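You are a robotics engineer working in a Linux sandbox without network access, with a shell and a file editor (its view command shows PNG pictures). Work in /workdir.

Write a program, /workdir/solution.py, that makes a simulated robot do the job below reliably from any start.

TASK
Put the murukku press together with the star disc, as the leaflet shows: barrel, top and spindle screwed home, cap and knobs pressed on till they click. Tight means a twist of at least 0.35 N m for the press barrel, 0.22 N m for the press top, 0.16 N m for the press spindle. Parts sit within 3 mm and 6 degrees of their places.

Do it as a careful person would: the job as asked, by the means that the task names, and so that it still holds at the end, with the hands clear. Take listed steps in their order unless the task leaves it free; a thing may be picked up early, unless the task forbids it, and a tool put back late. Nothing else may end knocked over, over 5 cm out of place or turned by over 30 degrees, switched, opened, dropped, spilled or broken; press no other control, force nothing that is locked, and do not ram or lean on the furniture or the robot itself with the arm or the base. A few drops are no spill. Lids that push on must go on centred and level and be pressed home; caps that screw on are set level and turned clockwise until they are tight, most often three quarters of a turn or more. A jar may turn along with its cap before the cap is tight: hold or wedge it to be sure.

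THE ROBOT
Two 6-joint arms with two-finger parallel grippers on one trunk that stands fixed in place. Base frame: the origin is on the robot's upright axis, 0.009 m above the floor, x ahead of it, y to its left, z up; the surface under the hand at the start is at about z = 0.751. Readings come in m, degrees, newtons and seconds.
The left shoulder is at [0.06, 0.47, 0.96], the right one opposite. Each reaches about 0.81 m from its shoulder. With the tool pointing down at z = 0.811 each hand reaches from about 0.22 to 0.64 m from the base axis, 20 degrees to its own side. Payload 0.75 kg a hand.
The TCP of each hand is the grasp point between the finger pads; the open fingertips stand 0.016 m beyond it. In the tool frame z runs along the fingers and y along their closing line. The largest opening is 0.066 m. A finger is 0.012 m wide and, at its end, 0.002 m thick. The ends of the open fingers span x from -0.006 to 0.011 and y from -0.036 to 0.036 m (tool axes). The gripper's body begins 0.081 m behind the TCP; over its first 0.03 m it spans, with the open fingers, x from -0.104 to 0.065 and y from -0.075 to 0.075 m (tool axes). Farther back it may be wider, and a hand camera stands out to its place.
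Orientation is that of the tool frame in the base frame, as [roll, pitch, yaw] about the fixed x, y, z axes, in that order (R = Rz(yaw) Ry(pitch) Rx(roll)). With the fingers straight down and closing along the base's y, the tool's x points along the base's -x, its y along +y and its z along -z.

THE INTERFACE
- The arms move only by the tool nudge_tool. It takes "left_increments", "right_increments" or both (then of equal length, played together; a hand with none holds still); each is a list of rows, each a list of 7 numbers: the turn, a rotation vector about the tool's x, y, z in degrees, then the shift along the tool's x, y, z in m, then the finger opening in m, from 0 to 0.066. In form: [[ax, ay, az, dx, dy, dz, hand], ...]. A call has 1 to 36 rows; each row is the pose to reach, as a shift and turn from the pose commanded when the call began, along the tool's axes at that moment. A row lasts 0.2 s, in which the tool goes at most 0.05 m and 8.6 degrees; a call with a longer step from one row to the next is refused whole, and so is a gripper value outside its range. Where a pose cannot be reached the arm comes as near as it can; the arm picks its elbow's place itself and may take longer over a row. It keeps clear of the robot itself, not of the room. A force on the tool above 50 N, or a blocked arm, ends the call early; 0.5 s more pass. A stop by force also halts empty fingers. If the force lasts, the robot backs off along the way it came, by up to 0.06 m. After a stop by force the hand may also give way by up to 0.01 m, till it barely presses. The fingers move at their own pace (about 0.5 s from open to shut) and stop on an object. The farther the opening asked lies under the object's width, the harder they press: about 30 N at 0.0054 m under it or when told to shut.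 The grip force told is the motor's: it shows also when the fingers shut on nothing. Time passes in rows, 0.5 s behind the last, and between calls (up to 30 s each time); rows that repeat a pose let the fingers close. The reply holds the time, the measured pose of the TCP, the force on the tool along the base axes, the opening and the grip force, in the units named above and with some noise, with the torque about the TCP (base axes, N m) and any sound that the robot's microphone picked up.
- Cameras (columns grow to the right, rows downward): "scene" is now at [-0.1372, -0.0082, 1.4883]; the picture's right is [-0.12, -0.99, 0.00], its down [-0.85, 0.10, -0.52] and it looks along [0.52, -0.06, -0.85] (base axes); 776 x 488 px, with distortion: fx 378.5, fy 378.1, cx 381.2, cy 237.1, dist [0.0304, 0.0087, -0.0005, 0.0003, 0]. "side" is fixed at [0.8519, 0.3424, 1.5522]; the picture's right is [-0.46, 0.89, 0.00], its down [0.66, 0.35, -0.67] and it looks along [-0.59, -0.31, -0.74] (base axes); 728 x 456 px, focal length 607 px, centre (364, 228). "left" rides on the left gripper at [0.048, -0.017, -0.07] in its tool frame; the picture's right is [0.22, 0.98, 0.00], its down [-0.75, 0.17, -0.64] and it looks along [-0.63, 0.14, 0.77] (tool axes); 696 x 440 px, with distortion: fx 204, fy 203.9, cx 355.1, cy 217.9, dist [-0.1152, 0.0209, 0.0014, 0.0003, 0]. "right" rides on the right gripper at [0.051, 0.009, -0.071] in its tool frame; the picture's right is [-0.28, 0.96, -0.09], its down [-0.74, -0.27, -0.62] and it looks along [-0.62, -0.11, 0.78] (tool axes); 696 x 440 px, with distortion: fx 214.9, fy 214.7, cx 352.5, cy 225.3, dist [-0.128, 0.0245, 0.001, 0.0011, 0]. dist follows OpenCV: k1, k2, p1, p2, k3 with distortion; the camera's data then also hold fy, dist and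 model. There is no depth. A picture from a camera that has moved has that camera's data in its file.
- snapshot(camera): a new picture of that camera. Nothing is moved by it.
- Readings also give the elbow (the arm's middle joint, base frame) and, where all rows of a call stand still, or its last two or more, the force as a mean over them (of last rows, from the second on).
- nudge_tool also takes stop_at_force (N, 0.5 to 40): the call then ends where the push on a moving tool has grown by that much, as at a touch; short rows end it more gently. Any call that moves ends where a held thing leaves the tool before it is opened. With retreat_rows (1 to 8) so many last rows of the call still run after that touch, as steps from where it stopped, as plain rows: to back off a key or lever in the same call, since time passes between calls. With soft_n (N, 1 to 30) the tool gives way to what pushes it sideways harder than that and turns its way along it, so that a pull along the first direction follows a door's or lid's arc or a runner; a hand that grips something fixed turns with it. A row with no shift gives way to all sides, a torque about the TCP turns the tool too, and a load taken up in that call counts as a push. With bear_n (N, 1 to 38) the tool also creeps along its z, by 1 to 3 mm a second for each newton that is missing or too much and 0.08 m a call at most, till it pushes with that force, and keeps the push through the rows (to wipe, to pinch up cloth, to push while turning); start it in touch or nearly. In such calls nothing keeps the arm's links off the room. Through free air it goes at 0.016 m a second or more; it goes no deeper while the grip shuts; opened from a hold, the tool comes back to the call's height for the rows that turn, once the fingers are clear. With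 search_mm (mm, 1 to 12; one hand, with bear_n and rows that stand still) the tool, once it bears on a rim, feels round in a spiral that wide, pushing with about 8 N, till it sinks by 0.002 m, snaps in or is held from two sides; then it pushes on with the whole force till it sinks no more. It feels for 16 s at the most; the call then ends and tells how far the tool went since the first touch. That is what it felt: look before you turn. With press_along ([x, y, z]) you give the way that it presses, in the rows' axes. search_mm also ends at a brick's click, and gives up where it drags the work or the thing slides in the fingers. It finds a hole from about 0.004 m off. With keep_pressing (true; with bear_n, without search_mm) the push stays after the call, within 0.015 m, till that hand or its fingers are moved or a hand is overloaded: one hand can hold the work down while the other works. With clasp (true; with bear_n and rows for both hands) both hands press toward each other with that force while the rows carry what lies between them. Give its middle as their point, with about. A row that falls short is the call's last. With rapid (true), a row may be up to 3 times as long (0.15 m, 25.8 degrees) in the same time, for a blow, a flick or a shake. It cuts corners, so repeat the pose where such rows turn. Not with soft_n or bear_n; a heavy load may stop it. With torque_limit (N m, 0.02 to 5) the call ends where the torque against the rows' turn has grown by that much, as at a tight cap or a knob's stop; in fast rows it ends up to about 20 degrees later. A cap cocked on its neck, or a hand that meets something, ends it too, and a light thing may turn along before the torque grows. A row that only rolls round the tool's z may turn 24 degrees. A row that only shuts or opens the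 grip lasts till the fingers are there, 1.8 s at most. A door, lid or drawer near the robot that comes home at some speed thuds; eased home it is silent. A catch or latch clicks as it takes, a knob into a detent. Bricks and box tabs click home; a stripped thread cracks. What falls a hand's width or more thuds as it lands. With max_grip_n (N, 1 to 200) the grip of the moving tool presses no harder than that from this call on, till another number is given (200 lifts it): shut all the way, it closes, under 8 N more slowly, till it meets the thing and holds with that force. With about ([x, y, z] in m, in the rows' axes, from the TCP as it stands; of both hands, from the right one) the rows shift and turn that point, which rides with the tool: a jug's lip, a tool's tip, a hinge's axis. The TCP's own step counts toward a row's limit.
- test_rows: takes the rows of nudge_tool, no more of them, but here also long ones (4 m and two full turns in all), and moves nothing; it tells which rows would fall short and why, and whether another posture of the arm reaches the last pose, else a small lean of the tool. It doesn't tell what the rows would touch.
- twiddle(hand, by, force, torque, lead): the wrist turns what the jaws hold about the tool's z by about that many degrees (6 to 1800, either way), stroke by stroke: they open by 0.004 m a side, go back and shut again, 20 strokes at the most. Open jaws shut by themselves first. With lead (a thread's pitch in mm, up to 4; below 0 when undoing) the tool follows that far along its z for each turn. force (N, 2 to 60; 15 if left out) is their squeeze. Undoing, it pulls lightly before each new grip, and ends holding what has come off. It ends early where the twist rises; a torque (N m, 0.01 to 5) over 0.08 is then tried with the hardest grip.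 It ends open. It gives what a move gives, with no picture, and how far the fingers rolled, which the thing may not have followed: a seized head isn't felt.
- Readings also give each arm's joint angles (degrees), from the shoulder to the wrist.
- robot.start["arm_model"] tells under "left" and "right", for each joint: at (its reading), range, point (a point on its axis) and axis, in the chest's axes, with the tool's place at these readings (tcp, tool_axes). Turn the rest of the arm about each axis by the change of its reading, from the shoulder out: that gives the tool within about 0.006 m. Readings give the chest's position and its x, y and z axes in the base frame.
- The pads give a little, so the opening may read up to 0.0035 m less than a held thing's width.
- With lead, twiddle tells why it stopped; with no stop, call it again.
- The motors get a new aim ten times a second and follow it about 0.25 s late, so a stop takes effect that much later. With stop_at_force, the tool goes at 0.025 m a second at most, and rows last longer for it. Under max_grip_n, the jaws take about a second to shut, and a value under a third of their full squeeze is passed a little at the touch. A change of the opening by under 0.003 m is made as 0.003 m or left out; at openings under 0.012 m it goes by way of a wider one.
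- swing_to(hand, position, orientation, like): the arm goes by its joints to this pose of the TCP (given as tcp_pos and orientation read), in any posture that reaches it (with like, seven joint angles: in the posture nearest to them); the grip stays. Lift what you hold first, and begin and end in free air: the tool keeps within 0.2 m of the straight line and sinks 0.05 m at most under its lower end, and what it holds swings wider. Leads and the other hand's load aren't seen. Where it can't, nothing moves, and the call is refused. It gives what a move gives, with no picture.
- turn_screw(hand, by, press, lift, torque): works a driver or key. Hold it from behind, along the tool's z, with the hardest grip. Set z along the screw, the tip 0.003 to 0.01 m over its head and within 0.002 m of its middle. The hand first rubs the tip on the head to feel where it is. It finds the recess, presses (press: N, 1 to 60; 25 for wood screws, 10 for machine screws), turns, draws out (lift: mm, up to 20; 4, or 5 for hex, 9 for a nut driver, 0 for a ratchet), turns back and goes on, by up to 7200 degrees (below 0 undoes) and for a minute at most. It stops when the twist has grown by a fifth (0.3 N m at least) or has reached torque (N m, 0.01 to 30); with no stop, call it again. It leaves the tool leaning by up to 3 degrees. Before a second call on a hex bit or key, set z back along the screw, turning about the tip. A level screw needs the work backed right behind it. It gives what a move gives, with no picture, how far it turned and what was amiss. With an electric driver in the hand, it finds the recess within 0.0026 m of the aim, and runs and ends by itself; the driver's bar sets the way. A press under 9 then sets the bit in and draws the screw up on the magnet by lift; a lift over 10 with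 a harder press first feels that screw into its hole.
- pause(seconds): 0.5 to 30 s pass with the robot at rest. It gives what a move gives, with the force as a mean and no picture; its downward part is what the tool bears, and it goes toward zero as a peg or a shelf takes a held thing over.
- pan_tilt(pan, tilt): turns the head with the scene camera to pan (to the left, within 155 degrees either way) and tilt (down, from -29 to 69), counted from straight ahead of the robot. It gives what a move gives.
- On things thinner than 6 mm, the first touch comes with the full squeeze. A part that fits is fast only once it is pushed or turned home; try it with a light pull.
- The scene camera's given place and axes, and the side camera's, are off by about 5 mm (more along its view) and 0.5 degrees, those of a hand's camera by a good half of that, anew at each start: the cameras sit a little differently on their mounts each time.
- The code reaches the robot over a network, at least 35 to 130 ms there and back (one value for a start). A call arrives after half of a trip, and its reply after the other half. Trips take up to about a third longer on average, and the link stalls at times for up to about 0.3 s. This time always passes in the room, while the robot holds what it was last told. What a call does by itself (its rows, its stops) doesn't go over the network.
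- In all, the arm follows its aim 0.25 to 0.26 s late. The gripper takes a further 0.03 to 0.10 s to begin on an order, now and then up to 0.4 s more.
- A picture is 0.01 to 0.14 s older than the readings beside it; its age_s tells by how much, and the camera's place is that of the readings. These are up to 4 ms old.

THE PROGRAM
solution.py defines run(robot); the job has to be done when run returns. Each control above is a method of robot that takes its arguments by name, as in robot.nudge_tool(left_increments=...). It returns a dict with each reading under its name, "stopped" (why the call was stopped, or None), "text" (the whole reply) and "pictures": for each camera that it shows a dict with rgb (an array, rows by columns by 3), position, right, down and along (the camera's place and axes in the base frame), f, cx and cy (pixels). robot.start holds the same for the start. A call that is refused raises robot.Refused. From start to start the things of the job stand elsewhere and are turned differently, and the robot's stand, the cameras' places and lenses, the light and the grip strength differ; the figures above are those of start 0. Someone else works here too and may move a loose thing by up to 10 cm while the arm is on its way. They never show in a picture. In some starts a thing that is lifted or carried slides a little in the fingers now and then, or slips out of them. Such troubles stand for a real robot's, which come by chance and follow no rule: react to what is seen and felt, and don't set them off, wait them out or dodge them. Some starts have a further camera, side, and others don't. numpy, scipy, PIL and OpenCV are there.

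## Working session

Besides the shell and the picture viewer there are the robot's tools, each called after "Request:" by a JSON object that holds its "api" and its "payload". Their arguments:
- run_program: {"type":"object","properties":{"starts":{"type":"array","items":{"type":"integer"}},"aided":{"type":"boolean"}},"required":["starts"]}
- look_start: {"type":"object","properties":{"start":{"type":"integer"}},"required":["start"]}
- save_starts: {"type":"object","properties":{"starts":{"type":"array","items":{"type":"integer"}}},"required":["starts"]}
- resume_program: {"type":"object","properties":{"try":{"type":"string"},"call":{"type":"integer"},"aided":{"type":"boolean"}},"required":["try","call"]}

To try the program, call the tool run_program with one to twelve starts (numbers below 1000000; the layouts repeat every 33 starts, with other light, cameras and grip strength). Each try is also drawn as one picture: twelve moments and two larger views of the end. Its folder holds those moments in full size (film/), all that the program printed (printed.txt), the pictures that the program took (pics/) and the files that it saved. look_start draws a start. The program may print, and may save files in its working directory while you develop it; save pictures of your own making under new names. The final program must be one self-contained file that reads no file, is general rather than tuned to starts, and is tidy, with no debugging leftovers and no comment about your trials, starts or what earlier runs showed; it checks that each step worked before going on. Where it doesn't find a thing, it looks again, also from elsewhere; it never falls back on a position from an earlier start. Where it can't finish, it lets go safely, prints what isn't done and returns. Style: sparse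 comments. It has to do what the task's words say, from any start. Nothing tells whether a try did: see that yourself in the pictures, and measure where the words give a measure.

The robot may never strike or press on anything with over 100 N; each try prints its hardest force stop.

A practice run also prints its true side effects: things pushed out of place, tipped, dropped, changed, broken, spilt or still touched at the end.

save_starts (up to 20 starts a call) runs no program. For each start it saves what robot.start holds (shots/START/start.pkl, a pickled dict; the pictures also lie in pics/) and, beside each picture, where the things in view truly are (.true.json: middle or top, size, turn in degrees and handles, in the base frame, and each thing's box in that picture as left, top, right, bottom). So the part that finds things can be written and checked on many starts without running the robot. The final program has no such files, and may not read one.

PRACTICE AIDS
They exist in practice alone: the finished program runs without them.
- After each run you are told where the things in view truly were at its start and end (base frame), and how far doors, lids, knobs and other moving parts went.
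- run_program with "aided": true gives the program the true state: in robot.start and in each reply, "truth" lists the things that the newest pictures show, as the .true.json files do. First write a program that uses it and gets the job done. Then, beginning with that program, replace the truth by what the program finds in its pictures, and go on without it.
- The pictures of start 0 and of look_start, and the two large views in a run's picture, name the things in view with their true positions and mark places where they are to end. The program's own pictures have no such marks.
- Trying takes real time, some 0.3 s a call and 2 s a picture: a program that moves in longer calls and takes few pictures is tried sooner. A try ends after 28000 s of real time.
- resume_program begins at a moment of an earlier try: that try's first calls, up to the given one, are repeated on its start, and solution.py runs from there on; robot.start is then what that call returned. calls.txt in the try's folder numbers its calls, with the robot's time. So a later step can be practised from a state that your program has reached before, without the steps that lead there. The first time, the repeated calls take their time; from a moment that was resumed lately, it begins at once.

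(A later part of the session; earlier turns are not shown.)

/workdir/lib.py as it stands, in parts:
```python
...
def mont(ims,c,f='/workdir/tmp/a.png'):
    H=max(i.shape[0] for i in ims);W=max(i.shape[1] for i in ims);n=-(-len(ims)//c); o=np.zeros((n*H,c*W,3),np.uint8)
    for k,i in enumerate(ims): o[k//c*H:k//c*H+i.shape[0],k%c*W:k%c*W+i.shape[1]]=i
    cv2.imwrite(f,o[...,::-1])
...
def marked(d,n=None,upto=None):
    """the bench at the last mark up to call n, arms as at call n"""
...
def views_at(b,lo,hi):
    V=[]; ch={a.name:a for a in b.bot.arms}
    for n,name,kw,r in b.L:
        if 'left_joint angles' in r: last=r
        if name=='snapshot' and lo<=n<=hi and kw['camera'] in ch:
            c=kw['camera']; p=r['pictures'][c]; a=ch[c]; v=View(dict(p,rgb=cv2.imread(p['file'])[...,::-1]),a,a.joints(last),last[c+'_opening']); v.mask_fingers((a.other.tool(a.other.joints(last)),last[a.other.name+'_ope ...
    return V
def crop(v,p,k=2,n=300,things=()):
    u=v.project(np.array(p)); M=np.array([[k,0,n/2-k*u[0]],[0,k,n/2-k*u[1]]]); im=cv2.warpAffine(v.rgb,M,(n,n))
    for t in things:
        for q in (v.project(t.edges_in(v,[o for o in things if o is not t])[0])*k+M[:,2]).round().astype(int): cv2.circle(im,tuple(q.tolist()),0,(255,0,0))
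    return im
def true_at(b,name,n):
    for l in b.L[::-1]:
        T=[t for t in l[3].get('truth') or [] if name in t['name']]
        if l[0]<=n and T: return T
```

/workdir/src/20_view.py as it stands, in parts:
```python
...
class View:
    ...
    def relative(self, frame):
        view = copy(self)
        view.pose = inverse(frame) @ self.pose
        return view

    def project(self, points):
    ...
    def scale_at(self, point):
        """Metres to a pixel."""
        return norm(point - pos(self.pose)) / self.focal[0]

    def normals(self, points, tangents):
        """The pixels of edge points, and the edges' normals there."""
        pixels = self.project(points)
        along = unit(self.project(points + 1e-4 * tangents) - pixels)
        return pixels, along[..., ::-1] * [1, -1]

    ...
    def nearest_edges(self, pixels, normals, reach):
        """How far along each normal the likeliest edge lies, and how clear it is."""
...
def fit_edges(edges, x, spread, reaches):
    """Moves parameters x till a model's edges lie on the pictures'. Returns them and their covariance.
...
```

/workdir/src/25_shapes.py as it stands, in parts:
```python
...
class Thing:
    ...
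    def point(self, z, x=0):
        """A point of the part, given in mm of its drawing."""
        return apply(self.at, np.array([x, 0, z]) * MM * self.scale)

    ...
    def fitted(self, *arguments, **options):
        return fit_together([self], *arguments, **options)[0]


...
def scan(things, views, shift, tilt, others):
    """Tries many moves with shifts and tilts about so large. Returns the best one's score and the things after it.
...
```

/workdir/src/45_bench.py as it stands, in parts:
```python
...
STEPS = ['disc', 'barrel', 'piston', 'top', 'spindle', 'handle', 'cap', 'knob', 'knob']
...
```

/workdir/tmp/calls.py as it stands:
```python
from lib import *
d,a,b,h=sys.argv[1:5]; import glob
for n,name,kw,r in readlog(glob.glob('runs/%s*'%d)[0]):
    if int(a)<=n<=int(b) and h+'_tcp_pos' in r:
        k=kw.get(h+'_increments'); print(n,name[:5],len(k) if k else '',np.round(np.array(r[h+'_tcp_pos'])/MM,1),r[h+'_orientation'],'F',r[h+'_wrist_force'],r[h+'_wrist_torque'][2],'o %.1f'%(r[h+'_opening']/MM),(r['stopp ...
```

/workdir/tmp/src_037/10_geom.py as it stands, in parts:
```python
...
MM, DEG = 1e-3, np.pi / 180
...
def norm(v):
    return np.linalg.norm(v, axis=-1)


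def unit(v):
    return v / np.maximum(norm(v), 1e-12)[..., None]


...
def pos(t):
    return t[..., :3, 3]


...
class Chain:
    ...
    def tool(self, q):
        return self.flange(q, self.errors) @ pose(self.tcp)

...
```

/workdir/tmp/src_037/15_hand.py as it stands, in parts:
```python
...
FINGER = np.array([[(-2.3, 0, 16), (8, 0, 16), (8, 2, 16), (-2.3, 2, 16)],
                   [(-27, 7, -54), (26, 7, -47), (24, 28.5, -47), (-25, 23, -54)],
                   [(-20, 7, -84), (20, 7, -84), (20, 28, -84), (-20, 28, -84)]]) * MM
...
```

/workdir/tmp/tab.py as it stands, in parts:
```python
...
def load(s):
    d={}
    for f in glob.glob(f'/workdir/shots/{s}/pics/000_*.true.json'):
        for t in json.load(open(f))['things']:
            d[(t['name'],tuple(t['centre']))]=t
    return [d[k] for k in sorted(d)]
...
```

```bash
cd /workdir && ./show 039_start19 'likeliest\|   press\|watch' | cut -c1-160 | sed -n 12,50p; ./py tmp/calls.py 039_start19 155 185 left | cut -c1-130
```

```text
 settled False [ 0.5 -0.4 6.9]
 INSPECT 130 1.27 -0.688 0 0.701 T [ 1 0 27] y4 t0 S [455 -25] y-100
MARK disc 134 clock 171 real 287 cpu 34 mem 321
==== barrel
 grasp 1.55 left (48 50 9) 90 False
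 at [ 0.6 -0.1 0.6]
 grip 0.283
 load 154 [ 1.1 -0.7 28.9] 1.49 T [ -1 1 104] y127 t1 S [455 -25] y-100
 load 157 [ 0.8 -1.8 11.2] 1.23 T [-1 1 86] y127 t1 S [455 -25] y-100
 settled True [0. 0.4 3.2]
 down [ 0.2 -0.1 0.5] 2.2
 down [ 0.2 -0.1 0.5] 3.2
 down [ 0.4 -0.2 0.5] 6.7
 load 171 [-0.7 2.1 0.4] 0.696 T [-1 2 75] y127 t0 S [455 -25] y-100
 load 174 [-1.1 -0.9 8. ] 0.915 T [-2 0 83] y127 t1 S [455 -25] y-100
 settled True [ 0.2 -0. 4.1]
 down [-0.8 -0.1 2.3] 1.9
 down [-1. 0.3 0.7] 4.6
 down [-0.5 -0.4 0.5] 5.6
 down [-0.1 -0.4 0.6] 6.2
 load 184 [-0.7 -0. 0.2] 0.933 T [ 0 1 75] y128 t1 S [455 -25] y-100
 load 187 [ 0. -0.3 6.3] 1.15 T [-1 2 81] y128 t1 S [455 -25] y-100
 settled True [0.5 0.1 2.6]
 down [ 0.1 -0.3 -0.3] -7.3
 down [ 0.3 -0.7 -1.4] 4.2
 down [ 0.3 -0.5 -3.3] 4.4
 down [ 0.5 -0.7 -3.3] 6.1
 down [ 0.5 -0.7 -3.3] 5.7
 load 203 [ 0.3 0. -3.9] 0.957 T [ 0 0 71] y128 t0 S [455 -24] y-100
 INSPECT 209 0.957 6.15 1.02 0.38 T [ 0 0 71] y128 t0 S [455 -24] y-100
 strokes right 142 18
 stroke 220 6.15 0 18 [-0.6 0.1 0.1] -0.0811 47.9 stopped in row 4 (right hand): T [ 0 0 72] y124 t0 S [455 -24] y-99
 stroke 229 5.5 18 18 [ 2.5 -2.5 -0.1] 0.0568 48.2 False T [ 1 1 71] y-10 t0 S [454 -25] y-99
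 stroke 235 5.21 18 18 [-0.4 1.1 -1. ] 0.178 49.3 False T [ 0 0 70] y-146 t0 S [454 -25] y-99
 stroke 241 4.44 4 18 [-2.2 -1. -1.7] -0.0805 48.2 stopped in row 5 (right hand): T [ 0 0 70] y-172 t0 S [454 -25] y-99
TROUBLE 251 the fingers did not close on it T [ 0 0 70] y-173 t0 S [454 -25] y-99
 INSPECT 266 0.558 -1.2 0 0.358 T [ 0 0 70] y-173 t0 S [454 -25] y-99
 strokes right 150 18
TROUBLE 276 the fingers did not close on it T [ 0 1 70] y-172 t0 S [455 -25] y-100
155 nudge 6 [426.5 -32.4 901.2] [26.3, 86.2, -29.6] F [-4.2, 6.5, 2.7] -0.01 o 49.3  
158 nudge 2 [426.6 -32.8 894.7] [31.3, 87.2, -24.6] F [-5.8, 7.7, 2.4] 0.03 o 49.3  
159 nudge 2 [427.7 -31.8 893.7] [32.4, 87.3, -23.1] F [0.4, 0.5, 1.1] -0.06 o 49.3  
160 nudge 2 [427.1 -31.5 893.1] [33.4, 87.3, -22.2] F [1.2, -2.3, 0.6] 0.0 o 49.3  
161 nudge 2 [425.6 -32.2 894. ] [35.4, 86.9, -20.6] F [1.6, -2.5, 1.4] 0.09 o 49.3  
162 nudge 2 [427.1 -31.1 893. ] [34.3, 87.2, -21.3] F [1.5, -0.3, 1.6] -0.08 o 49.3  
163 nudge 2 [427.1 -31.1 893. ] [34.3, 87.2, -21.3] F [1.7, -0.5, 1.0] -0.06 o 49.3  
164 nudge 2 [425.7 -31.9 891.5] [35.8, 87.6, -20.1] F [1.4, -1.0, -0.1] 0.05 o 49.3  
165 nudge 2 [426.8 -30.5 893.2] [30.9, 87.1, -24.6] F [0.4, -0.3, 2.6] 0.02 o 49.3  
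166 nudge 2 [426.4 -30.8 893.4] [30.2, 87.0, -25.4] F [1.2, 0.5, 1.9] -0.02 o 49.3  
167 nudge 2 [426.7 -31.4 890.7] [31.7, 87.2, -23.9] F [-5.6, 7.8, 2.2] -0.01 o 49.3  
168 nudge 2 [426.7 -31.4 890.7] [31.5, 87.2, -24.0] F [-3.1, 5.7, 3.2] -0.06 o 49.3  
169 nudge 2 [426.8 -31.5 890.7] [31.2, 87.1, -24.4] F [-4.1, 6.8, 6.7] -0.01 o 49.3  
172 nudge 4 [425.9 -33.4 898.2] [24.0, 86.5, -31.5] F [1.8, -0.1, -7.3] -0.03 o 49.3  
175 nudge 2 [427.4 -35.2 894.9] [39.8, 87.7, -15.7] F [-0.7, 0.7, -7.6] 0.04 o 49.3  
176 nudge 2 [429.5 -35.2 895.3] [36.1, 88.0, -18.8] F [-1.0, 2.4, -6.9] -0.04 o 49.3  
177 nudge 2 [429.4 -34.5 895.3] [34.2, 87.8, -20.7] F [6.9, -7.0, -8.9] -0.05 o 49.3  
178 nudge 2 [428.5 -33.6 894.5] [34.1, 87.9, -20.7] F [6.0, -7.7, -9.0] -0.04 o 49.3  
179 nudge 2 [426.9 -33.4 892.6] [31.2, 87.4, -24.0] F [1.1, -1.3, 1.9] 0.02 o 49.3  
180 nudge 2 [426.6 -32.9 891. ] [29.7, 87.3, -25.5] F [-3.8, 6.1, 4.6] -0.04 o 49.3  
181 nudge 2 [426.9 -33.4 890.8] [26.7, 87.0, -28.4] F [-4.6, 6.6, 5.6] -0.03 o 49.3  
182 nudge 2 [427.4 -33.1 890.9] [19.7, 87.0, -35.1] F [-4.7, 6.9, 6.2] -0.03 o 49.3  
185 nudge 4 [426.9 -32.4 896.6] [23.0, 86.2, -31.7] F [5.6, -7.8, -8.7] -0.03 o 49.3  
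```

```bash
cd /workdir && ./py tmp/calls.py 039_start19 238 253 right | cut -c1-130;  ./py tmp/calls.py 039_start19 270 278 right | cut -c1-130; grep 'INSPECT\|TROUBLE' runs/039_start19/out.txt | cut -c1-110; cat > tmp/q.py <<'E'
from lib import *
b=marked('039_start19',266); print(b.scale,b.level,[np.round(a.errors/np.r_[[DEG]*6,[MM]*6,DEG,DEG],1) for a in b.bot.arms])
V=views_at(b,243,266)+views_at(b,277,292); print([(v.n,v.chain.name) for v in V])
p=b.press[0].point(90)
mont([crop(v,p,v.scale_at(p)/.0004,400) for v in V[:6]],3)
E
./py tmp/q.py
```

```text
238 nudge 21 [459.9 -31.  868.2] [177.9, 14.4, -65.0] F [-14.9, -13.7, -1.9] -0.04 o 64.1  
239 nudge 3 [458.8 -31.4 861.9] [177.7, 14.3, -64.6] F [-2.3, -3.0, 2.7] 0.0 o 64.1  
240 nudge 2 [458.4 -31.3 861.4] [177.7, 14.3, -64.4] F [-14.0, -13.2, 1.3] -0.14 o 48.4  
241 nudge 21 [456.  -31.6 860.3] [180.0, 13.2, -90.3] F [-10.1, -9.1, -5.7] -0.08 o 48.2 row 5 (right hand): the torque grew by th
242 nudge 2 [455.5 -31.3 860.5] [179.9, 13.3, -89.7] F [-0.3, 0.7, 0.7] -0.01 o 64.4  
243 swing  [455.4 -31.1 860.3] [179.9, 13.3, -89.7] F [8.9, 7.9, 0.3] 0.01 o 64.4  
244 pause  [455.5 -31.1 860.3] [179.9, 13.3, -89.7] F [3.0, 2.8, -1.3] -0.02 o 64.4  
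246 nudge 5 [457.6 -31.6 868.6] [178.0, 14.3, -65.2] F [-14.6, -12.3, -0.9] -0.12 o 64.4  
247 nudge 3 [456.6 -32.3 861.6] [177.8, 14.3, -64.5] F [-4.3, -4.7, 1.8] 0.05 o 64.4  
248 nudge 2 [456.4 -31.9 858.2] [177.8, 14.4, -64.8] F [1.1, -0.9, 2.1] 0.06 o 64.4  
249 nudge 2 [456.9 -31.5 859.8] [177.9, 14.4, -65.0] F [-14.2, -13.4, -0.8] -0.04 o 64.4  
250 nudge 2 [456.4 -31.4 860.1] [177.8, 14.5, -64.7] F [-13.7, -12.8, -1.3] -0.06 o 64.4  
251 nudge 2 [457.  -31.5 859.7] [178.0, 14.5, -64.7] F [-6.9, -7.0, 2.3] -0.02 o 53.2  
252 nudge  [457.  -31.5 859.7] [178.0, 14.5, -64.7] F [-6.1, -6.5, 2.4] -0.03 o 53.2  
253 nudge  [457.  -31.5 859.7] [178.0, 14.5, -64.7] F [-5.9, -5.8, 1.7] -0.02 o 53.2  
270 nudge 2 [ 299.5 -500.3 1079.8] [-180.0, -0.2, 179.8] F [7.2, -0.1, 3.7] 0.02 o 66.1  
271 swing  [454.1 -33.6 923.7] [177.5, 14.2, -58.1] F [-3.6, -3.7, 0.4] -0.08 o 66.1  
272 nudge 9 [456.8 -31.8 855.9] [177.3, 14.4, -57.7] F [4.2, 3.9, 3.2] 0.04 o 66.1  
273 nudge 2 [457.8 -32.6 856.4] [177.4, 14.5, -57.8] F [-14.5, -12.2, -0.7] -0.05 o 66.1  
274 nudge 2 [457.7 -31.6 853.3] [177.6, 14.6, -57.6] F [7.1, 6.6, 1.9] 0.07 o 66.1  
275 nudge 2 [458.1 -31.7 853.9] [177.6, 14.6, -57.7] F [-12.0, -10.9, -1.8] -0.08 o 66.1  
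276 nudge 2 [457.6 -31.8 855. ] [177.2, 14.7, -57.5] F [-10.2, -8.7, -0.4] 0.02 o 54.9  
277 nudge  [457.6 -31.8 855. ] [177.2, 14.7, -57.5] F [-9.5, -8.9, 0.1] 0.01 o 54.9  
278 nudge  [457.6 -31.8 855. ] [177.2, 14.7, -57.5] F [-8.5, -8.4, -0.1] 0.0 o 54.9  
  INSPECT 130 1.27 -0.688 0 0.701 T [ 1  0 27] y4 t0 S [455 -25] y-100
  INSPECT 209 0.957 6.15 1.02 0.38 T [ 0  0 71] y128 t0 S [455 -24] y-100
TROUBLE 251 the fingers did not close on it T [ 0  0 70] y-173 t0 S [454 -25] y-99
  INSPECT 266 0.558 -1.2 0 0.358 T [ 0  0 70] y-173 t0 S [454 -25] y-99
TROUBLE 276 the fingers did not close on it T [ 0  1 70] y-172 t0 S [455 -25] y-100
  INSPECT 292 0.512 -1.26 0 0.352 T [ 0  0 70] y-172 t0 S [455 -25] y-100
TROUBLE 302 the fingers did not close on it T [ 0  0 70] y-172 t0 S [455 -24] y-99
  INSPECT 318 0.545 -1.23 0 0.358 T [ 0  0 70] y-172 t0 S [455 -24] y-99
TROUBLE 328 the fingers did not close on it T [ 0  0 70] y-173 t0 S [457 -24] y-100
  INSPECT 344 0.495 -1.27 0 0.369 T [ 0  0 70] y-173 t0 S [457 -24] y-100
TROUBLE 351 the fingers did not close on it T [ 0  0 70] y-173 t0 S [457 -23] y-99
  INSPECT 367 0.605 -1.2 0 0.352 T [ 0  0 70] y-173 t0 S [457 -23] y-99
TROUBLE 377 the fingers did not close on it T [ 0  0 70] y-172 t0 S [459 -22] y-99
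  INSPECT 394 0.547 -1.21 0 0.357 T [ 0  0 70] y-172 t0 S [459 -22] y-99
TROUBLE 404 the fingers did not close on it T [ 0  0 70] y-171 t0 S [461 -20] y-98
1.000339723737344 0.7514350935629058 [array([ 1.2, -0. , -0.2, -3. ,  2.6, -0.3, 11.8,  1.4, -4.9,  6.5, -0.9,  3. , -0.1, -0.1]), array([-0.6,  0.2, -0.2,  2.8, -3.7,  1.6, -5.9, -6.2, -4.7,  1.5,  0.5,  0.9, -0. ,  0.2])]
[(245, 'right'), (265, 'left'), (266, 'right'), (291, 'left'), (292, 'right')]
```

View /workdir/tmp/a.png

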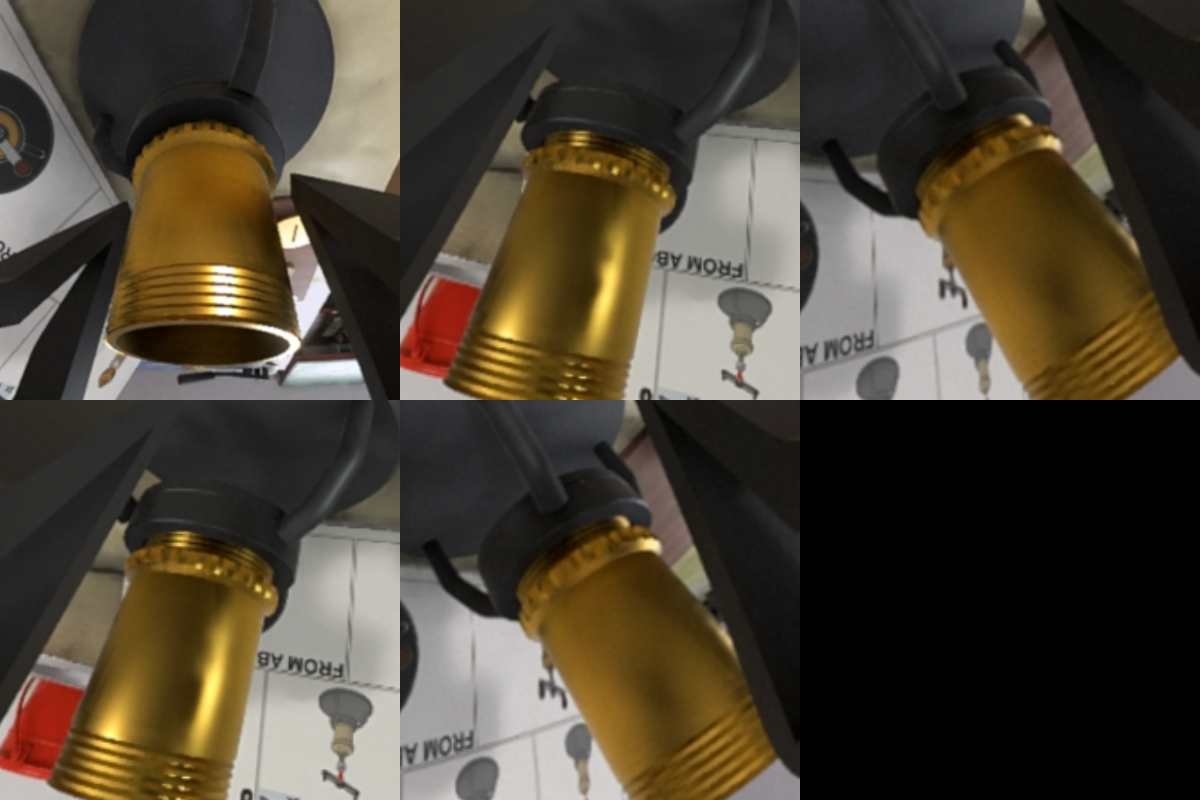

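```bash
cd /workdir && ./py tmp/calls.py 039_start15 170 196 right | cut -c1-130; cat tmp/tr.py; ./py tmp/tr.py 039_start15 1 200 'star disc' top barrel | cut -c1-150 | tail -20; cat > tmp/q.py <<'E'
from lib import *
b=marked('039_start15',180); print(b.scale,b.level)
V=views_at(b,171,196); print([(v.n,v.chain.name) for v in V])
t=[t for t in b.loose if t.kind=='disc'][0]; p=t.middle; print(p, [(x.kind,np.round(x.middle,3)) for x in b.loose if 'disc' in x.kind or x.kind=='top'])
mont([crop(v,p,v.scale_at(p)/.0005,400,[t]) for v in V[:6]],3)
E
./py tmp/q.py
```

```text
170 pause  [ 300.  -500.9 1080.8] [179.9, 0.3, 179.9] F [7.6, 0.6, 4.1] 0.0 o 65.9  
171 nudge 2 [ 300.  -500.9 1080.8] [179.9, 0.3, 179.9] F [7.9, 0.3, 4.2] 0.05 o 65.9  
172 swing  [378.3  44.3 842.4] [-178.8, 8.2, -120.3] F [-10.2, -16.4, -0.7] -0.02 o 65.9  
173 pause  [378.5  44.8 842.2] [-178.8, 8.3, -120.3] F [-9.3, -16.6, 1.1] 0.04 o 65.9  
175 nudge 3 [378.7  45.  842.1] [-178.8, 8.2, -120.3] F [-10.9, -18.6, -1.5] 0.04 o 65.9  
176 swing  [ 300.8 -500.7 1081.5] [-179.8, 0.3, -180.0] F [7.4, -0.6, 4.7] -0.02 o 65.9  
177 nudge 2 [ 300.3 -500.9 1081.4] [-179.8, 0.2, -180.0] F [7.0, 0.5, 4.2] 0.01 o 65.9  
178 swing  [374.7  48.8 842.7] [-178.7, 8.3, -120.5] F [-9.8, -17.4, -0.1] 0.0 o 65.9  
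179 pause  [375.5  50.  842.6] [-178.7, 8.4, -120.5] F [-11.8, -18.3, -1.2] -0.05 o 65.9  
181 nudge 5 [376.   48.2 821.2] [-178.8, 8.4, -120.5] F [3.2, 5.9, 3.3] -0.02 o 58.1  
183 nudge 4 [374.8  48.8 803.5] [-178.7, 8.4, -120.3] F [4.0, 5.2, 3.9] -0.02 o 58.1  
184 nudge 2 [375.2  48.6 798.7] [-178.6, 8.4, -120.2] F [3.9, 4.9, 3.0] 0.04 o 58.1  
185 nudge 2 [376.   47.6 797.3] [-178.4, 8.3, -120.6] F [-4.5, -9.4, 1.8] 0.02 o 0.0  
186 nudge 2 [377.5  46.6 797.7] [-178.4, 8.2, -120.8] F [-4.9, -9.5, -0.6] 0.01 o 58.5  
187 nudge 7 [375.8  47.8 843.4] [-178.8, 8.4, -120.3] F [-2.0, -3.6, -6.0] 0.02 o 58.5  
188 swing  [ 300.7 -501.3 1080.7] [180.0, 0.4, 179.9] F [7.4, 0.0, 2.9] -0.03 o 58.5  
189 nudge 2 [ 300.4 -501.4 1080.5] [-180.0, 0.3, 179.9] F [0.2, 0.6, -0.5] 0.02 o 65.5  
190 swing  [374.8  47.7 842.4] [-178.8, 7.9, -120.5] F [-9.7, -16.5, 0.4] 0.01 o 65.5  
191 pause  [375.1  48.3 842.3] [-178.8, 8.2, -120.5] F [-4.6, -8.5, 1.3] 0.0 o 65.5  
193 nudge 3 [375.2  48.2 844.2] [-178.7, 8.6, -120.4] F [5.7, 7.6, -2.2] -0.01 o 65.5  
194 swing  [ 300.6 -500.3 1081.2] [-180.0, 0.5, -179.9] F [7.1, -0.9, 3.1] 0.03 o 65.5  
195 swing  [ 299.8 -500.5 1081.1] [-180.0, 0.3, -180.0] F [7.6, -1.6, 3.3] 0.04 o 65.5  
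196 pause  [ 299.8 -500.4 1081.1] [-180.0, 0.3, -180.0] F [6.8, 0.4, 3.3] 0.03 o 65.5  
from lib import *
import glob
d,a,b=sys.argv[1],int(sys.argv[2]),int(sys.argv[3]); names=sys.argv[4:]; last={}
for n,name,kw,r in readlog(glob.glob('runs/%s*'%d)[0]):
    if not a<=n<=b: continue
    for t in r.get('truth') or []:
        if not names or any(t['name'].endswith(x) for x in names):
            c=np.array(t['centre'])/MM; L=last.setdefault(t['name'],[])
            if all(norm(c-o)>1.5 for o in L[-(4 if 'knob' in t['name'] else 1):]):
                if L or names: print(n,name[:5],kw.get('hand') or list(kw)[0][:5],t['name'],c,'y',t['yaw'],'t',t['tilt'])
                L.append(c)
1 swing left star disc [374.  53. 783.] y 108.0 t 0
1 swing left press barrel [479. 114. 808.] y -179.0 t 0
1 swing left press top [457. -20. 788.] y -171.0 t 0
185 nudge right star disc [392.  24. 774.] y 59.0 t 0
186 nudge right star disc [375.  33. 774.] y 56.0 t 0
186 nudge right press barrel [466. 119. 808.] y 179.0 t 0
186 nudge right press top [438. -13. 788.] y -174.0 t 0
0.929906352847111 0.7661554182501311
[(174, 'right'), (180, 'right'), (182, 'right'), (192, 'right')]
[0.38 0.05 0.78] [('disc', array([0.38, 0.05, 0.78])), ('spare disc', array([0.38, 0.13, 0.78])), ('spare disc', array([ 0.38, -0.03,  0.78])), ('top', array([ 0.46, -0.02,  0.78]))]
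```

View /workdir/tmp/a.png

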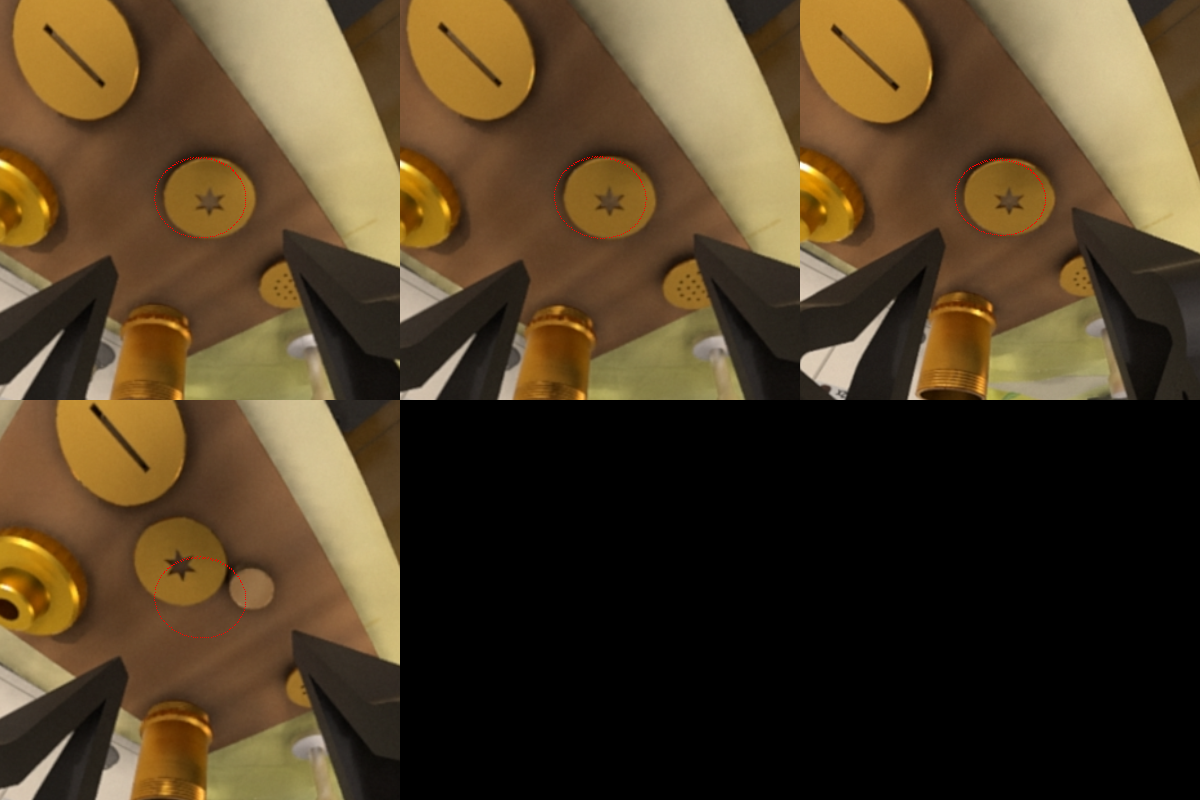

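```bash
cd /workdir && cat > tmp/pk2.py <<'E'
from lib import *
import re
for d in sys.argv[1:]:
    M=[(m[0],int(m[1])) for m in re.findall(r'MARK (\w+) (\d+)',open('runs/%s/out.txt'%d).read())]; o=[]
    for (name,n),kind in zip(M,STEPS):
        b=marked(d,n); V=views_at(b,n,n+14)[:2] if d!='039_start15' else views_at(b,180,182)
        T=[t for t in b.loose if t.kind==kind]
        if len(V)<2 or not T: continue
        thing=min(T,key=lambda t:norm(t.middle-pos(V[0].pose)))
        if norm(thing.middle-pos(V[0].pose))>.2 or norm(pos(V[1].pose)-pos(V[0].pose))>.035: continue
        others=[t for t in b.solids if t is not thing]; seen=thing; s=''
        tilt = 0 if thing.kind != 'handle' and np.sin(thing.tilt) < 0.02 else np.array([1.5, 1.5, 5]) * DEG
        score,(seen,)=scan([seen],V,np.array([4,4,.3])*MM,tilt,others)
        f=seen.fitted(V,4*MM,tilt,(3,2,1.5,1,1),others)
        o.append('%s%s %+.1f'%(kind[:3],V[0].chain.name[0].upper(),(f.middle-thing.middle)[2]/MM))
    print(d,'%.3f'%b.scale,' '.join(o),flush=True)
E
(./py tmp/pk2.py 039_start{15,3,8,10,12,13,14} 038_start{2,4,5} > tmp/o1 2>&1 &  ./py tmp/pk2.py 039_start{18,19,40,37,49} 038_start{7,9,11} > tmp/o2 2>&1; wait); cat tmp/o1 tmp/o2
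```

```text
039_start15 0.930 disR -0.1
039_start3 1.009 disL -1.3 barL -0.3 topL +1.4 spiR -2.1 hanR +1.3 capR -1.5 knoR -0.9 knoR +3.7
039_start8 0.992 disR -0.2 barL +0.0 pisL -0.4 topR +3.6 spiR +0.2 hanR -0.3 knoR -0.3 knoR -0.5
039_start10 0.976 disL +0.6 barL +0.8 pisL +0.2 topL +0.9 spiR -0.7 hanR +0.5 capR -1.6
039_start12 1.027 disL -0.1 pisL +0.1 topL -0.3 spiR -1.4 hanR +0.1 capR +1.1 knoR -2.2 knoR -0.9
039_start13 0.983 disR +0.7 barL -0.1 pisL -0.1 topR +1.1 spiR -1.1 capR -1.8
039_start14 0.968 disL -0.7 barL +0.1 pisL -0.3 topR -0.0 spiR -2.8 hanR +0.1 capR -0.5 knoR +0.3 knoR +0.5
038_start2 0.981 disL -0.2 barL +0.7 pisL +0.2 topL +1.3 spiR +4.3 hanR +0.8 capL -1.5 knoL -0.8 knoR -0.3
038_start4 1.012 disR +1.6 barL -0.5 pisR +0.2 topR +0.3 spiR +1.2 hanR +0.3 capR -4.4 knoR -0.4 knoR -3.2
038_start5 0.941 disR +1.3 barL +0.7 pisL +0.2 topL +1.0 hanR +0.4 capR -0.9 knoR +0.8
039_start18 0.972 disR +0.1 barL +0.5 pisL +0.2 topR -0.2 spiR +0.3 hanR -0.6 capR -1.8 knoR +0.3 knoR +0.5
039_start19 1.000 disL -0.1 barL -0.4
039_start40 0.976 disL -0.9 barL -0.9 pisL -0.3 topL +0.5 spiR +0.4 hanR +1.2 capR -0.7 knoR +1.7 knoR +0.6
039_start37 1.013 disR +0.3 barL -0.4 pisR +0.0 topR +1.3 spiR +0.7 hanR -0.1 capR -2.7
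039_start49 1.040 disL +0.3 barL +0.3 pisL -0.1 topL +0.5 spiR +0.6 hanR +0.6 capR -1.1 knoR -0.1 knoR +0.1
038_start7 0.972 disL -1.1 barL +1.0 topL +0.2 hanR -1.5 capR -1.2
038_start9 1.008 disL +0.9 barL +0.3 pisL +0.0 topL -0.1 spiR +0.5 hanR +0.2 capR -1.3 knoL +1.6 knoR -0.2
038_start11 1.079 disL -0.5 barL +0.4 pisL -0.9 topL +1.2 spiR +0.1 hanR -0.3 capR -1.3 knoR -0.2 knoR -0.3
```

```bash
cd /workdir && cat src/30_calib.py; cat > tmp/q.py <<'E'
from lib import *
b=marked('039_start15',180); print(true_at(b,'press stand',100),true_at(b,'star disc',100))
print([np.round(a.errors/np.r_[[DEG]*6,[MM]*6,DEG,DEG],1) for a in b.bot.arms])
for t in b.loose+b.press: print(t.kind,np.round(t.middle/MM,1),end='; ')
for l in b.L:
    if l[0] in (184,185,186): print(l[0],l[3]['text'][:60],l[3].get('heard'),[(t['name'],t['centre'],t['yaw']) for t in l[3]['truth'] if 'board' in t['name'] or 'disc' in t['name']])
E
./py tmp/q.py
```

```text
# ---------------------------------------------------------------- self-calibration

CARD_WIDTH, CARD_HEIGHT, CARD_LEAN = 0.42, 0.297, 0.52


def card_pose(x, y, yaw, z):
    """The leaflet's frame: origin amid its lower edge, x to the right, y up the page."""
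    return pose(np.stack(np.broadcast_arrays(x, y, z), -1), about(2, yaw - 90 * DEG) @ about(0, 90 * DEG - CARD_LEAN))


def card_rim(inset):
    u = np.linspace(-1, 1, 14) * (CARD_WIDTH / 2 - 0.01)
    v = np.linspace(0.01, CARD_HEIGHT - 0.01, 12)
    return np.vstack([grid(u, [inset, CARD_HEIGHT - inset], [0]),
                      grid([inset - CARD_WIDTH / 2, CARD_WIDTH / 2 - inset], v, [0])])


def find_card(view):
    """The leaflet's pose, and by how much its margin is whiter than what lies round it."""
    white = view.rgb.min(2).astype(np.float32)
    face = grid(np.linspace(-0.19, 0.19, 7), np.linspace(0.02, 0.27, 5), [0])
    tries = grid(np.arange(0.36, 0.8, 0.012), np.arange(-0.4, 0.5, 0.012), np.arange(-24, 25, 3) * DEG)
    for step in (0.012, 0.005, 0.002):
        t = card_pose(*tries.T, ROUGH_TABLE)
        inner, outer, paper = (np.vstack([sample(white, view.project(apply(some, p))) for some in np.array_split(t, 50)])
                               for p in (card_rim(max(step, 0.004)), card_rim(-max(step, 0.004)), face))
        contrast = np.clip(inner - outer, -30, 50).mean(1)
        best = np.argmax(contrast + 0.2 * paper.mean(1))
        tries = tries[best] + grid(*[np.arange(-4, 5)] * 3) * [0.4 * step, 0.4 * step, 2 * step]
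    return t[best], contrast[best]


def plane_features(view, plane, size, pitch):
    """SIFT features of a view that is laid flat onto a plane: their places in it and their descriptors."""
    w, h = (int(s / pitch) for s in size)
    cells = grid(np.arange(h), np.arange(w), [0])[:, [1, 0, 2]] * pitch
    pixels = view.project(apply(plane, cells)).reshape(h, w, 2)
    flat = sample(cv2.cvtColor(view.rgb, cv2.COLOR_RGB2GRAY), pixels, cv2.INTER_CUBIC)
    mask = cv2.erode(sample(view.free, pixels, cv2.INTER_NEAREST), np.ones((9, 9)))
    keys, codes = cv2.SIFT_create(900, contrastThreshold=0.02).detectAndCompute(flat, mask)
    small = [i for i, k in enumerate(keys) if k.size < 14]
    if len(small) < 8:
        return np.zeros((0, 2)), None
    return (np.array([keys[i].pt for i in small]) - 0.25) * pitch, codes[small]


def match_features(first, second, tolerance):
    (p, d), (q, e) = first, second
    if d is None or e is None:
        return np.zeros((0, 2), int)
    cost = (d * d).sum(1)[:, None] + (e * e).sum(1) - 2 * d @ e.T
    cost[(abs(p[:, :1] - q[:, 0]) > 0.07) | (abs(p[:, 1:] - q[:, 1]) > 0.07)] = 4e5
    best, mate = np.partition(cost, 1, axis=1), cost.argmin(1)
    mutual = cost.argmin(0)[mate] == np.arange(len(p))
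    good = np.flatnonzero(mutual & (best[:, 0] < np.minimum(0.55 * best[:, 1], 6e4)))
    if len(good) >= 8:
        _, inliers = cv2.findHomography(p[good] / MM, q[mate[good]] / MM, cv2.RANSAC, tolerance / MM)
        good = good[inliers.ravel() > 0]
    return np.c_[good, mate[good]] if len(good) >= 8 else np.zeros((0, 2), int)


def plane_tracks(views, plane, size, pitch, tolerance):
    """Points near a plane that three or more views show: (view, point, ray in the camera) and the points."""
    features = [plane_features(v, plane, size, pitch) for v in views]
    first = np.cumsum([0] + [len(f[0]) for f in features])
    pairs = np.vstack([match_features(features[i], features[j], tolerance) + first[[i, j]]
                       for i in range(len(views)) for j in range(i)])
    graph = sparse.coo_matrix((np.ones(len(pairs)), pairs.T), shape=(first[-1],) * 2)
    label = connected_components(graph, directed=False)[1]
    keep = np.bincount(label)[label] >= 3
    seen_by = np.repeat(np.arange(len(views)), np.diff(first))[keep]
    spots = apply(plane, np.pad(np.vstack([f[0] for f in features])[keep], ((0, 0), (0, 1))))
    _, one, point = np.unique(label[keep], return_index=True, return_inverse=True)
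    cameras = np.array([v.pose for v in views])[seen_by]
    return seen_by, point, unit(np.einsum('nji,nj->ni', rot(cameras), spots - pos(cameras))), spots[one]


def blocks(values, first_column, width):
    """A sparse matrix with one block (rows, columns) a sighting, starting at the given columns."""
    n, rows, columns = values.shape
    index = np.broadcast_to(first_column[:, None, None] + np.arange(columns), values.shape)
    return sparse.csr_matrix((values.ravel(), index.ravel(), np.arange(n * rows + 1) * columns), (n * rows, width))


def adjust(views, chains, seen_by, point, rays, points):
    """Bundle adjustment of both arms' errors and the head camera's. Returns the points and how often each fits."""
    n = len(Chain.SPREAD)
    spread = np.r_[Chain.SPREAD, Chain.SPREAD, [6 * MM] * 3, [0.5 * DEG] * 3,
                   np.tile([0.12 * MM] * 3 + [0.03 * DEG] * 3, len(views))]
    x, first_guess = np.zeros(len(spread)), points

    def place(view, errors):
        t = view.chain.camera(view.q, view.read, errors[:n]) if view.chain else nudged(view.read, errors[:6])
        return nudged(t, errors[-6:])

    owned = [np.r_[chains.index(v.chain) * n + np.arange(n) if v.chain else 2 * n + np.arange(6),
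                   2 * n + 6 * (i + 1) + np.arange(6)] for i, v in enumerate(views)]
    for scale in np.maximum(0.05 * 0.6 ** np.arange(16), 0.0012):
        cameras = np.array([place(v, x[own]) for v, own in zip(views, owned)])
        moves = np.zeros((len(views), 6, len(x)))
        for v, own, t, move in zip(views, owned, cameras, moves):
            move[:, own] = np.array([step_between(t, place(v, x[own] + d)) for d in 1e-5 * np.eye(len(own))]).T / 1e-5
        moves = moves.reshape(-1, len(x))
        sight = points[point] - pos(cameras)[seen_by]
        seen, expected = np.einsum('nij,nj->ni', rot(cameras)[seen_by], rays), unit(sight)
        miss = expected - seen
        weight = 1 / np.sqrt(1 + (norm(miss) / scale) ** 2)[:, None, None] / 0.0015
        across = (np.eye(3) - expected[:, :, None] * expected[:, None]) / norm(sight)[:, None, None]
        jc = blocks(np.concatenate([-across, skew(seen)], 2) * weight, 6 * seen_by, 6 * len(views))
        jp = blocks(across * weight, 3 * point, points.size)
        residual = (miss * weight[:, 0]).ravel()
        hp = (jp.T @ jp + 10 * sparse.identity(points.size)).tobsr((3, 3))
        hp.data = np.linalg.inv(hp.data)
        mixed = jc.T @ jp
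        gp = -jp.T @ residual - 10 * (points - first_guess).ravel()
        reduced = moves.T @ (jc.T @ jc - mixed @ hp @ mixed.T).toarray() @ moves + np.diag(spread ** -2)
        dx = np.linalg.solve(reduced, moves.T @ (-jc.T @ residual - mixed @ (hp @ gp)) - x / spread ** 2)
        x = x + dx
        points = points + (hp @ (gp - mixed.T @ (moves @ dx))).reshape(-1, 3)
    for i, chain in enumerate(chains):
        chain.errors = x[i * n:(i + 1) * n]
    for v, own in zip(views, owned):
        v.pose = place(v, x[own])
        if v.chain:
            v.mask_fingers()
    return points, norm(miss) < 0.003


def calibrate(views, chains, card):
    """Finds the arms' errors from the print on the leaflet and the marks on the table."""
    on_card = plane_tracks(views, card @ pose([-0.24, -0.02, 0]), (0.48, 0.34), 1.0 * MM, 1.5 * MM)
    on_table = plane_tracks(views, pose([pos(card)[0] - 0.28, -0.62, ROUGH_TABLE + 0.005]), (0.54, 1.2), 1.3 * MM, 3 * MM)
    count = len(on_card[3])
    on_table[1][:] += count
    seen_by, point, rays, points = (np.concatenate(both) for both in zip(on_card, on_table))
    points, fits = adjust(views, chains, seen_by, point, rays, points)
    sure = np.bincount(point[fits], minlength=len(points)) >= 4
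    return points[:count][sure[:count]], points[count:][sure[count:]], np.bincount(seen_by[fits], minlength=len(views))


def card_through(points, card):
    """The leaflet's pose, moved onto these points of its print."""
    for _ in range(3):
        off = (points - np.median(points, 0)) @ axis_of(card)
        near = points[abs(off - np.median(off)) < 0.012]
        normal = np.linalg.svd(near - near.mean(0), full_matrices=False)[2][2]
        card = card_pose(*pos(card)[:2], wrap(heading_of(normal), np.pi), ROUGH_TABLE)
        card = shifted(card, (near.mean(0) - pos(card)) @ axis_of(card) / axis_of(card)[0] * X)
    return card
[{'name': 'press stand', 'centre': [0.409, -0.154, 0.801], 'size': [0.143, 0.143, 0.072], 'yaw': -87.0, 'tilt': 0, 'foot_top_z': [0.765, 0.837]}] [{'name': 'star disc', 'centre': [0.374, 0.053, 0.783], 'size': [0.046, 0.046, 0.002], 'yaw': 108.0, 'tilt': 0, 'foot_top_z': [0.781, 0.784]}]
[array([ 0.5,  0.2,  0.4, -1.5, -1.4, -1.2,  2.5, -2.6,  0.3,  1.9, -1. , -1. , -0.1,  0.1]), array([ -0.6,  -0. ,   0.1,   1.3,  -1.7,  -0.4,  -3. ,   0.2,  -6.4,   4.9,  -0.8, -10.7,  -0.1,  -0.1])]
disc [379.4  49.7 780.2]; spare disc [377.1 131.1 780.1]; spare disc [376.8 -30.9 781.3]; top [462.9 -23.2 783.8]; piston [410.3 221.9 797.7]; barrel [484.5 110.4 806.1]; holder [ 481.5 -312.6  781.7]; bottle cap [ 566.3 -652.1  779.5]; handle [ 305.4 -479.   772.2]; cap [ 401.1 -344.   773. ]; knob [ 342.  -542.7  775.8]; knob [ 309.6 -274.6  777. ]; spindle [ 446.6 -278.7  779.4]; stand [ 414.1 -153.9  801.5]; 184 clock: 232.7
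left_tcp_pos: [0.2998, 0.4999, 1.0805]
left_ori None [('star disc', [0.374, 0.053, 0.783], 108.0), ('disc board', [0.42, 0.053, 0.773], -90.0), ('ribbon disc', [0.371, -0.029, 0.783], -90.0), ('pinhole disc', [0.372, 0.135, 0.783], -90.0)]
185 clock: 234.2
left_tcp_pos: [0.2998, 0.4999, 1.0805]
left_ori None [('star disc', [0.392, 0.024, 0.774], 59.0), ('disc board', [0.419, 0.053, 0.773], -90.0), ('ribbon disc', [0.371, -0.029, 0.783], -90.0), ('pinhole disc', [0.372, 0.135, 0.783], -90.0)]
186 clock: 236.4
left_tcp_pos: [0.2998, 0.4999, 1.0805]
left_ori None [('star disc', [0.375, 0.033, 0.774], 56.0), ('disc board', [0.403, 0.061, 0.773], -93.0), ('ribbon disc', [0.353, -0.019, 0.783], -92.0), ('pinhole disc', [0.36, 0.144, 0.783], -93.0)]
```

```bash
cd /workdir && cat > tmp/fg.py <<'E'
from lib import *
import glob
D=[]
for d in sorted(glob.glob('runs/03[4-9]_start*')):
    d=d[5:]
    try: b=marked(d,171) if d in('039_start15',) else marked(d,92)
    except Exception as e: continue
    V=views_at(b,5,91)
    for a in b.bot.arms:
        W=[v for v in V if v.chain is a]; v=W[0].relative(a.tool(W[0].q)); v.chain=None
        v.rgb=np.uint8(np.exp(np.mean([np.log(w.rgb+20.) for w in W],0))-20+.5); v.free[:]=1
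        D.append((d,a.name,v,np.mean([w.opening for w in W]),a.errors[9:].copy()))
pickle.dump(D,open('tmp/fg.pkl','wb')); print(len(D))
ims=[]
for d,n,v,o,e in [x for x in D if x[0] in('039_start15','039_start3')]:
    k=4; P=np.vstack([(FINGER.reshape(-1,3)+o/2*Y)*[1,s,1] for s in (1,-1)]); u=v.project(P); c=v.project(np.array([.003,0,.0]))
    M=np.array([[k,0,400-k*c[0]],[0,k,180-k*c[1]]]); im=cv2.warpAffine(np.uint8(255*(v.rgb/255)**.6),M,(800,400),flags=cv2.INTER_CUBIC); u=u*k+M[:,2]
    for f in (0,12):
        for i in range(4): cv2.line(im,*[tuple(np.int32(u[f+j]).tolist()) for j in (i,i+4)],(255,0,0)); 
    ims.append(im)
mont(ims,2)
E
./py tmp/fg.py
```

```text
52
```

View /workdir/tmp/a.png

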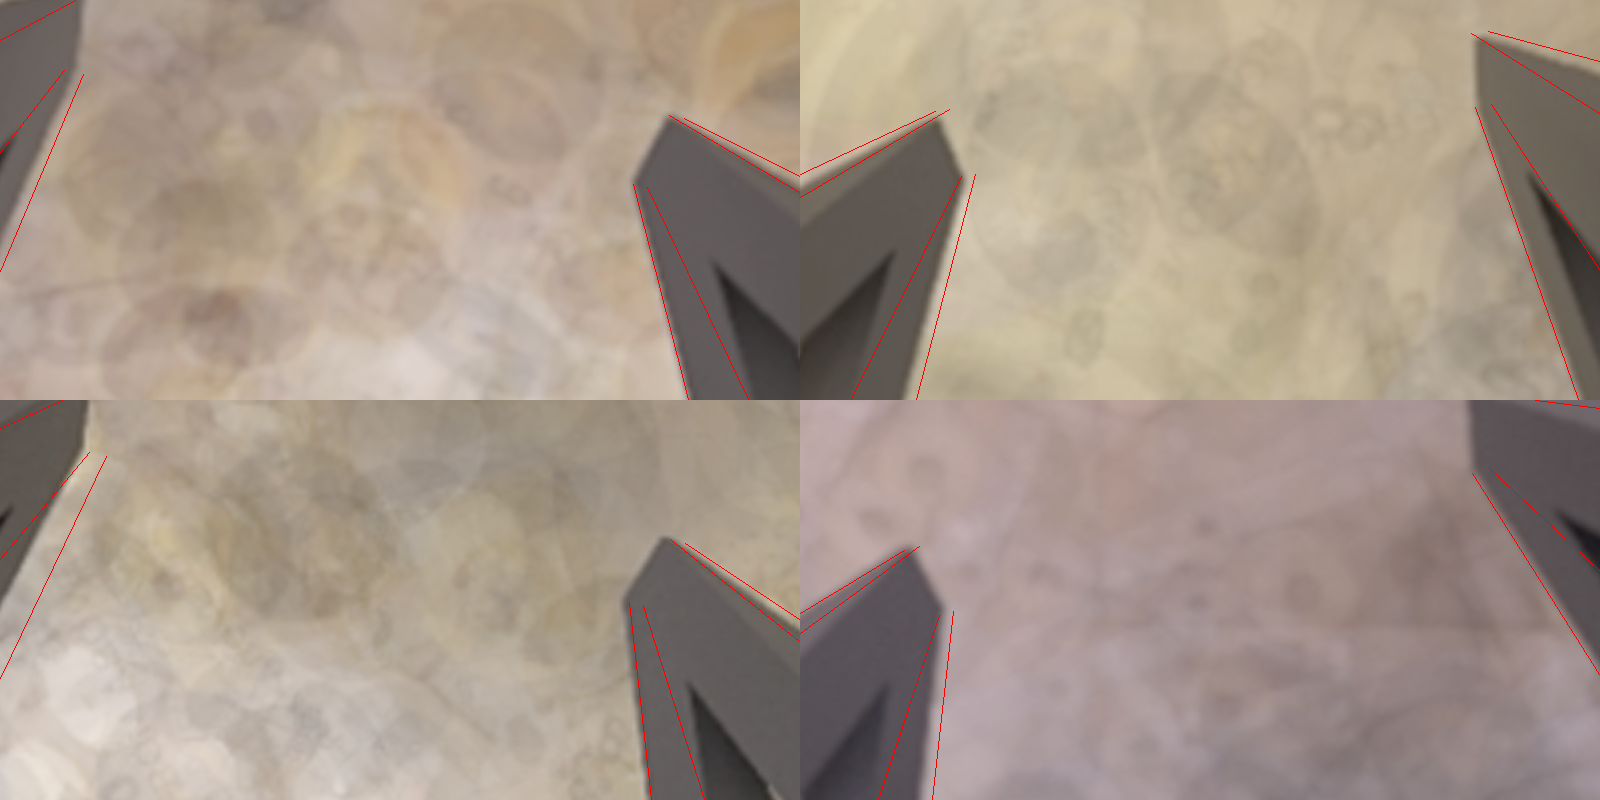

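```bash
cd /workdir && cat > tmp/fg2.py <<'E'
from lib import *
D=pickle.load(open('tmp/fg.pkl','rb'))
def lines(o,extra=0):
    L=[(FINGER[0,0],FINGER[0,1],np.linspace(.2,.8,10)),(FINGER[0,1],FINGER[1,1],np.linspace(.03,.3,10)),(FINGER[0,3],FINGER[1,3],np.linspace(.03,.3,10))]
    P=np.vstack([a+s[:,None]*(b-a) for a,b,s in L])+o/2*Y; T=np.vstack([np.tile(unit(b-a),(len(s),1)) for a,b,s in L])
    return np.vstack([P,P*[1,-1,1]]),np.vstack([T,T*[1,-1,1]])
R=[];M=[]
for d,n,v,o,e in D:
    P,T=lines(o)
    x,c=fit_edges(lambda x:[(v,lambda y:P+y,T)],np.zeros(3),[3*MM]*3,(6,4,3,3))
    px,nr=v.normals(P+x,T); m,w=v.nearest_edges(px,nr,3); M.append(np.median(m.reshape(6,10),1)); R.append(x/MM)
    if abs(x).max()>2.2*MM or d=='039_start15': print(d,n,np.round(e[:3]/MM,1),np.round(x/MM,1),np.round(M[-1],1))
R=np.array(R);M=np.array(M)
for k in (0,1): print(R[k::2].mean(0),R[k::2].std(0),M[k::2].mean(0),M[k::2].std(0), np.mean([x[4][:3] for x in D[k::2]],0)/MM,np.std([x[4][:3] for x in D[k::2]],0)/MM)
E
./py tmp/fg2.py
```

```text
039_start15 left [ 1.9 -1.  -1. ] [ 0.8 -0.8 -0.5] [-0.1 -0.1 -0.4  0.  -2.7  1.1]
039_start15 right [  4.9  -0.8 -10.7] [ 1.4 -0.3 -2.7] [ 0.1  2.3 -1.2  0.   0.3 -0.7]
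039_start19 left [ 6.5 -0.9  3. ] [ 2.4 -0.4  0.3] [-0.  -0.2  0.3  0.  -1.6  1.9]
[ 1.35 -0.72  0.07] [0.43 0.16 0.39] [-0.06 -0.51  0.44 -0.08 -1.3   0.83] [0.03 0.36 1.06 0.27 0.71 1.62] [ 0.5   0.8  -0.18] [2.62 1.6  3.34]
[ 1.26 -0.37 -0.22] [0.29 0.23 0.61] [ 0.09  1.14 -0.7   0.04  0.31 -0.68] [0.1  0.98 1.4  0.03 0.27 1.43] [ 0.99  0.62 -0.76] [2.66 2.06 3.1 ]
```

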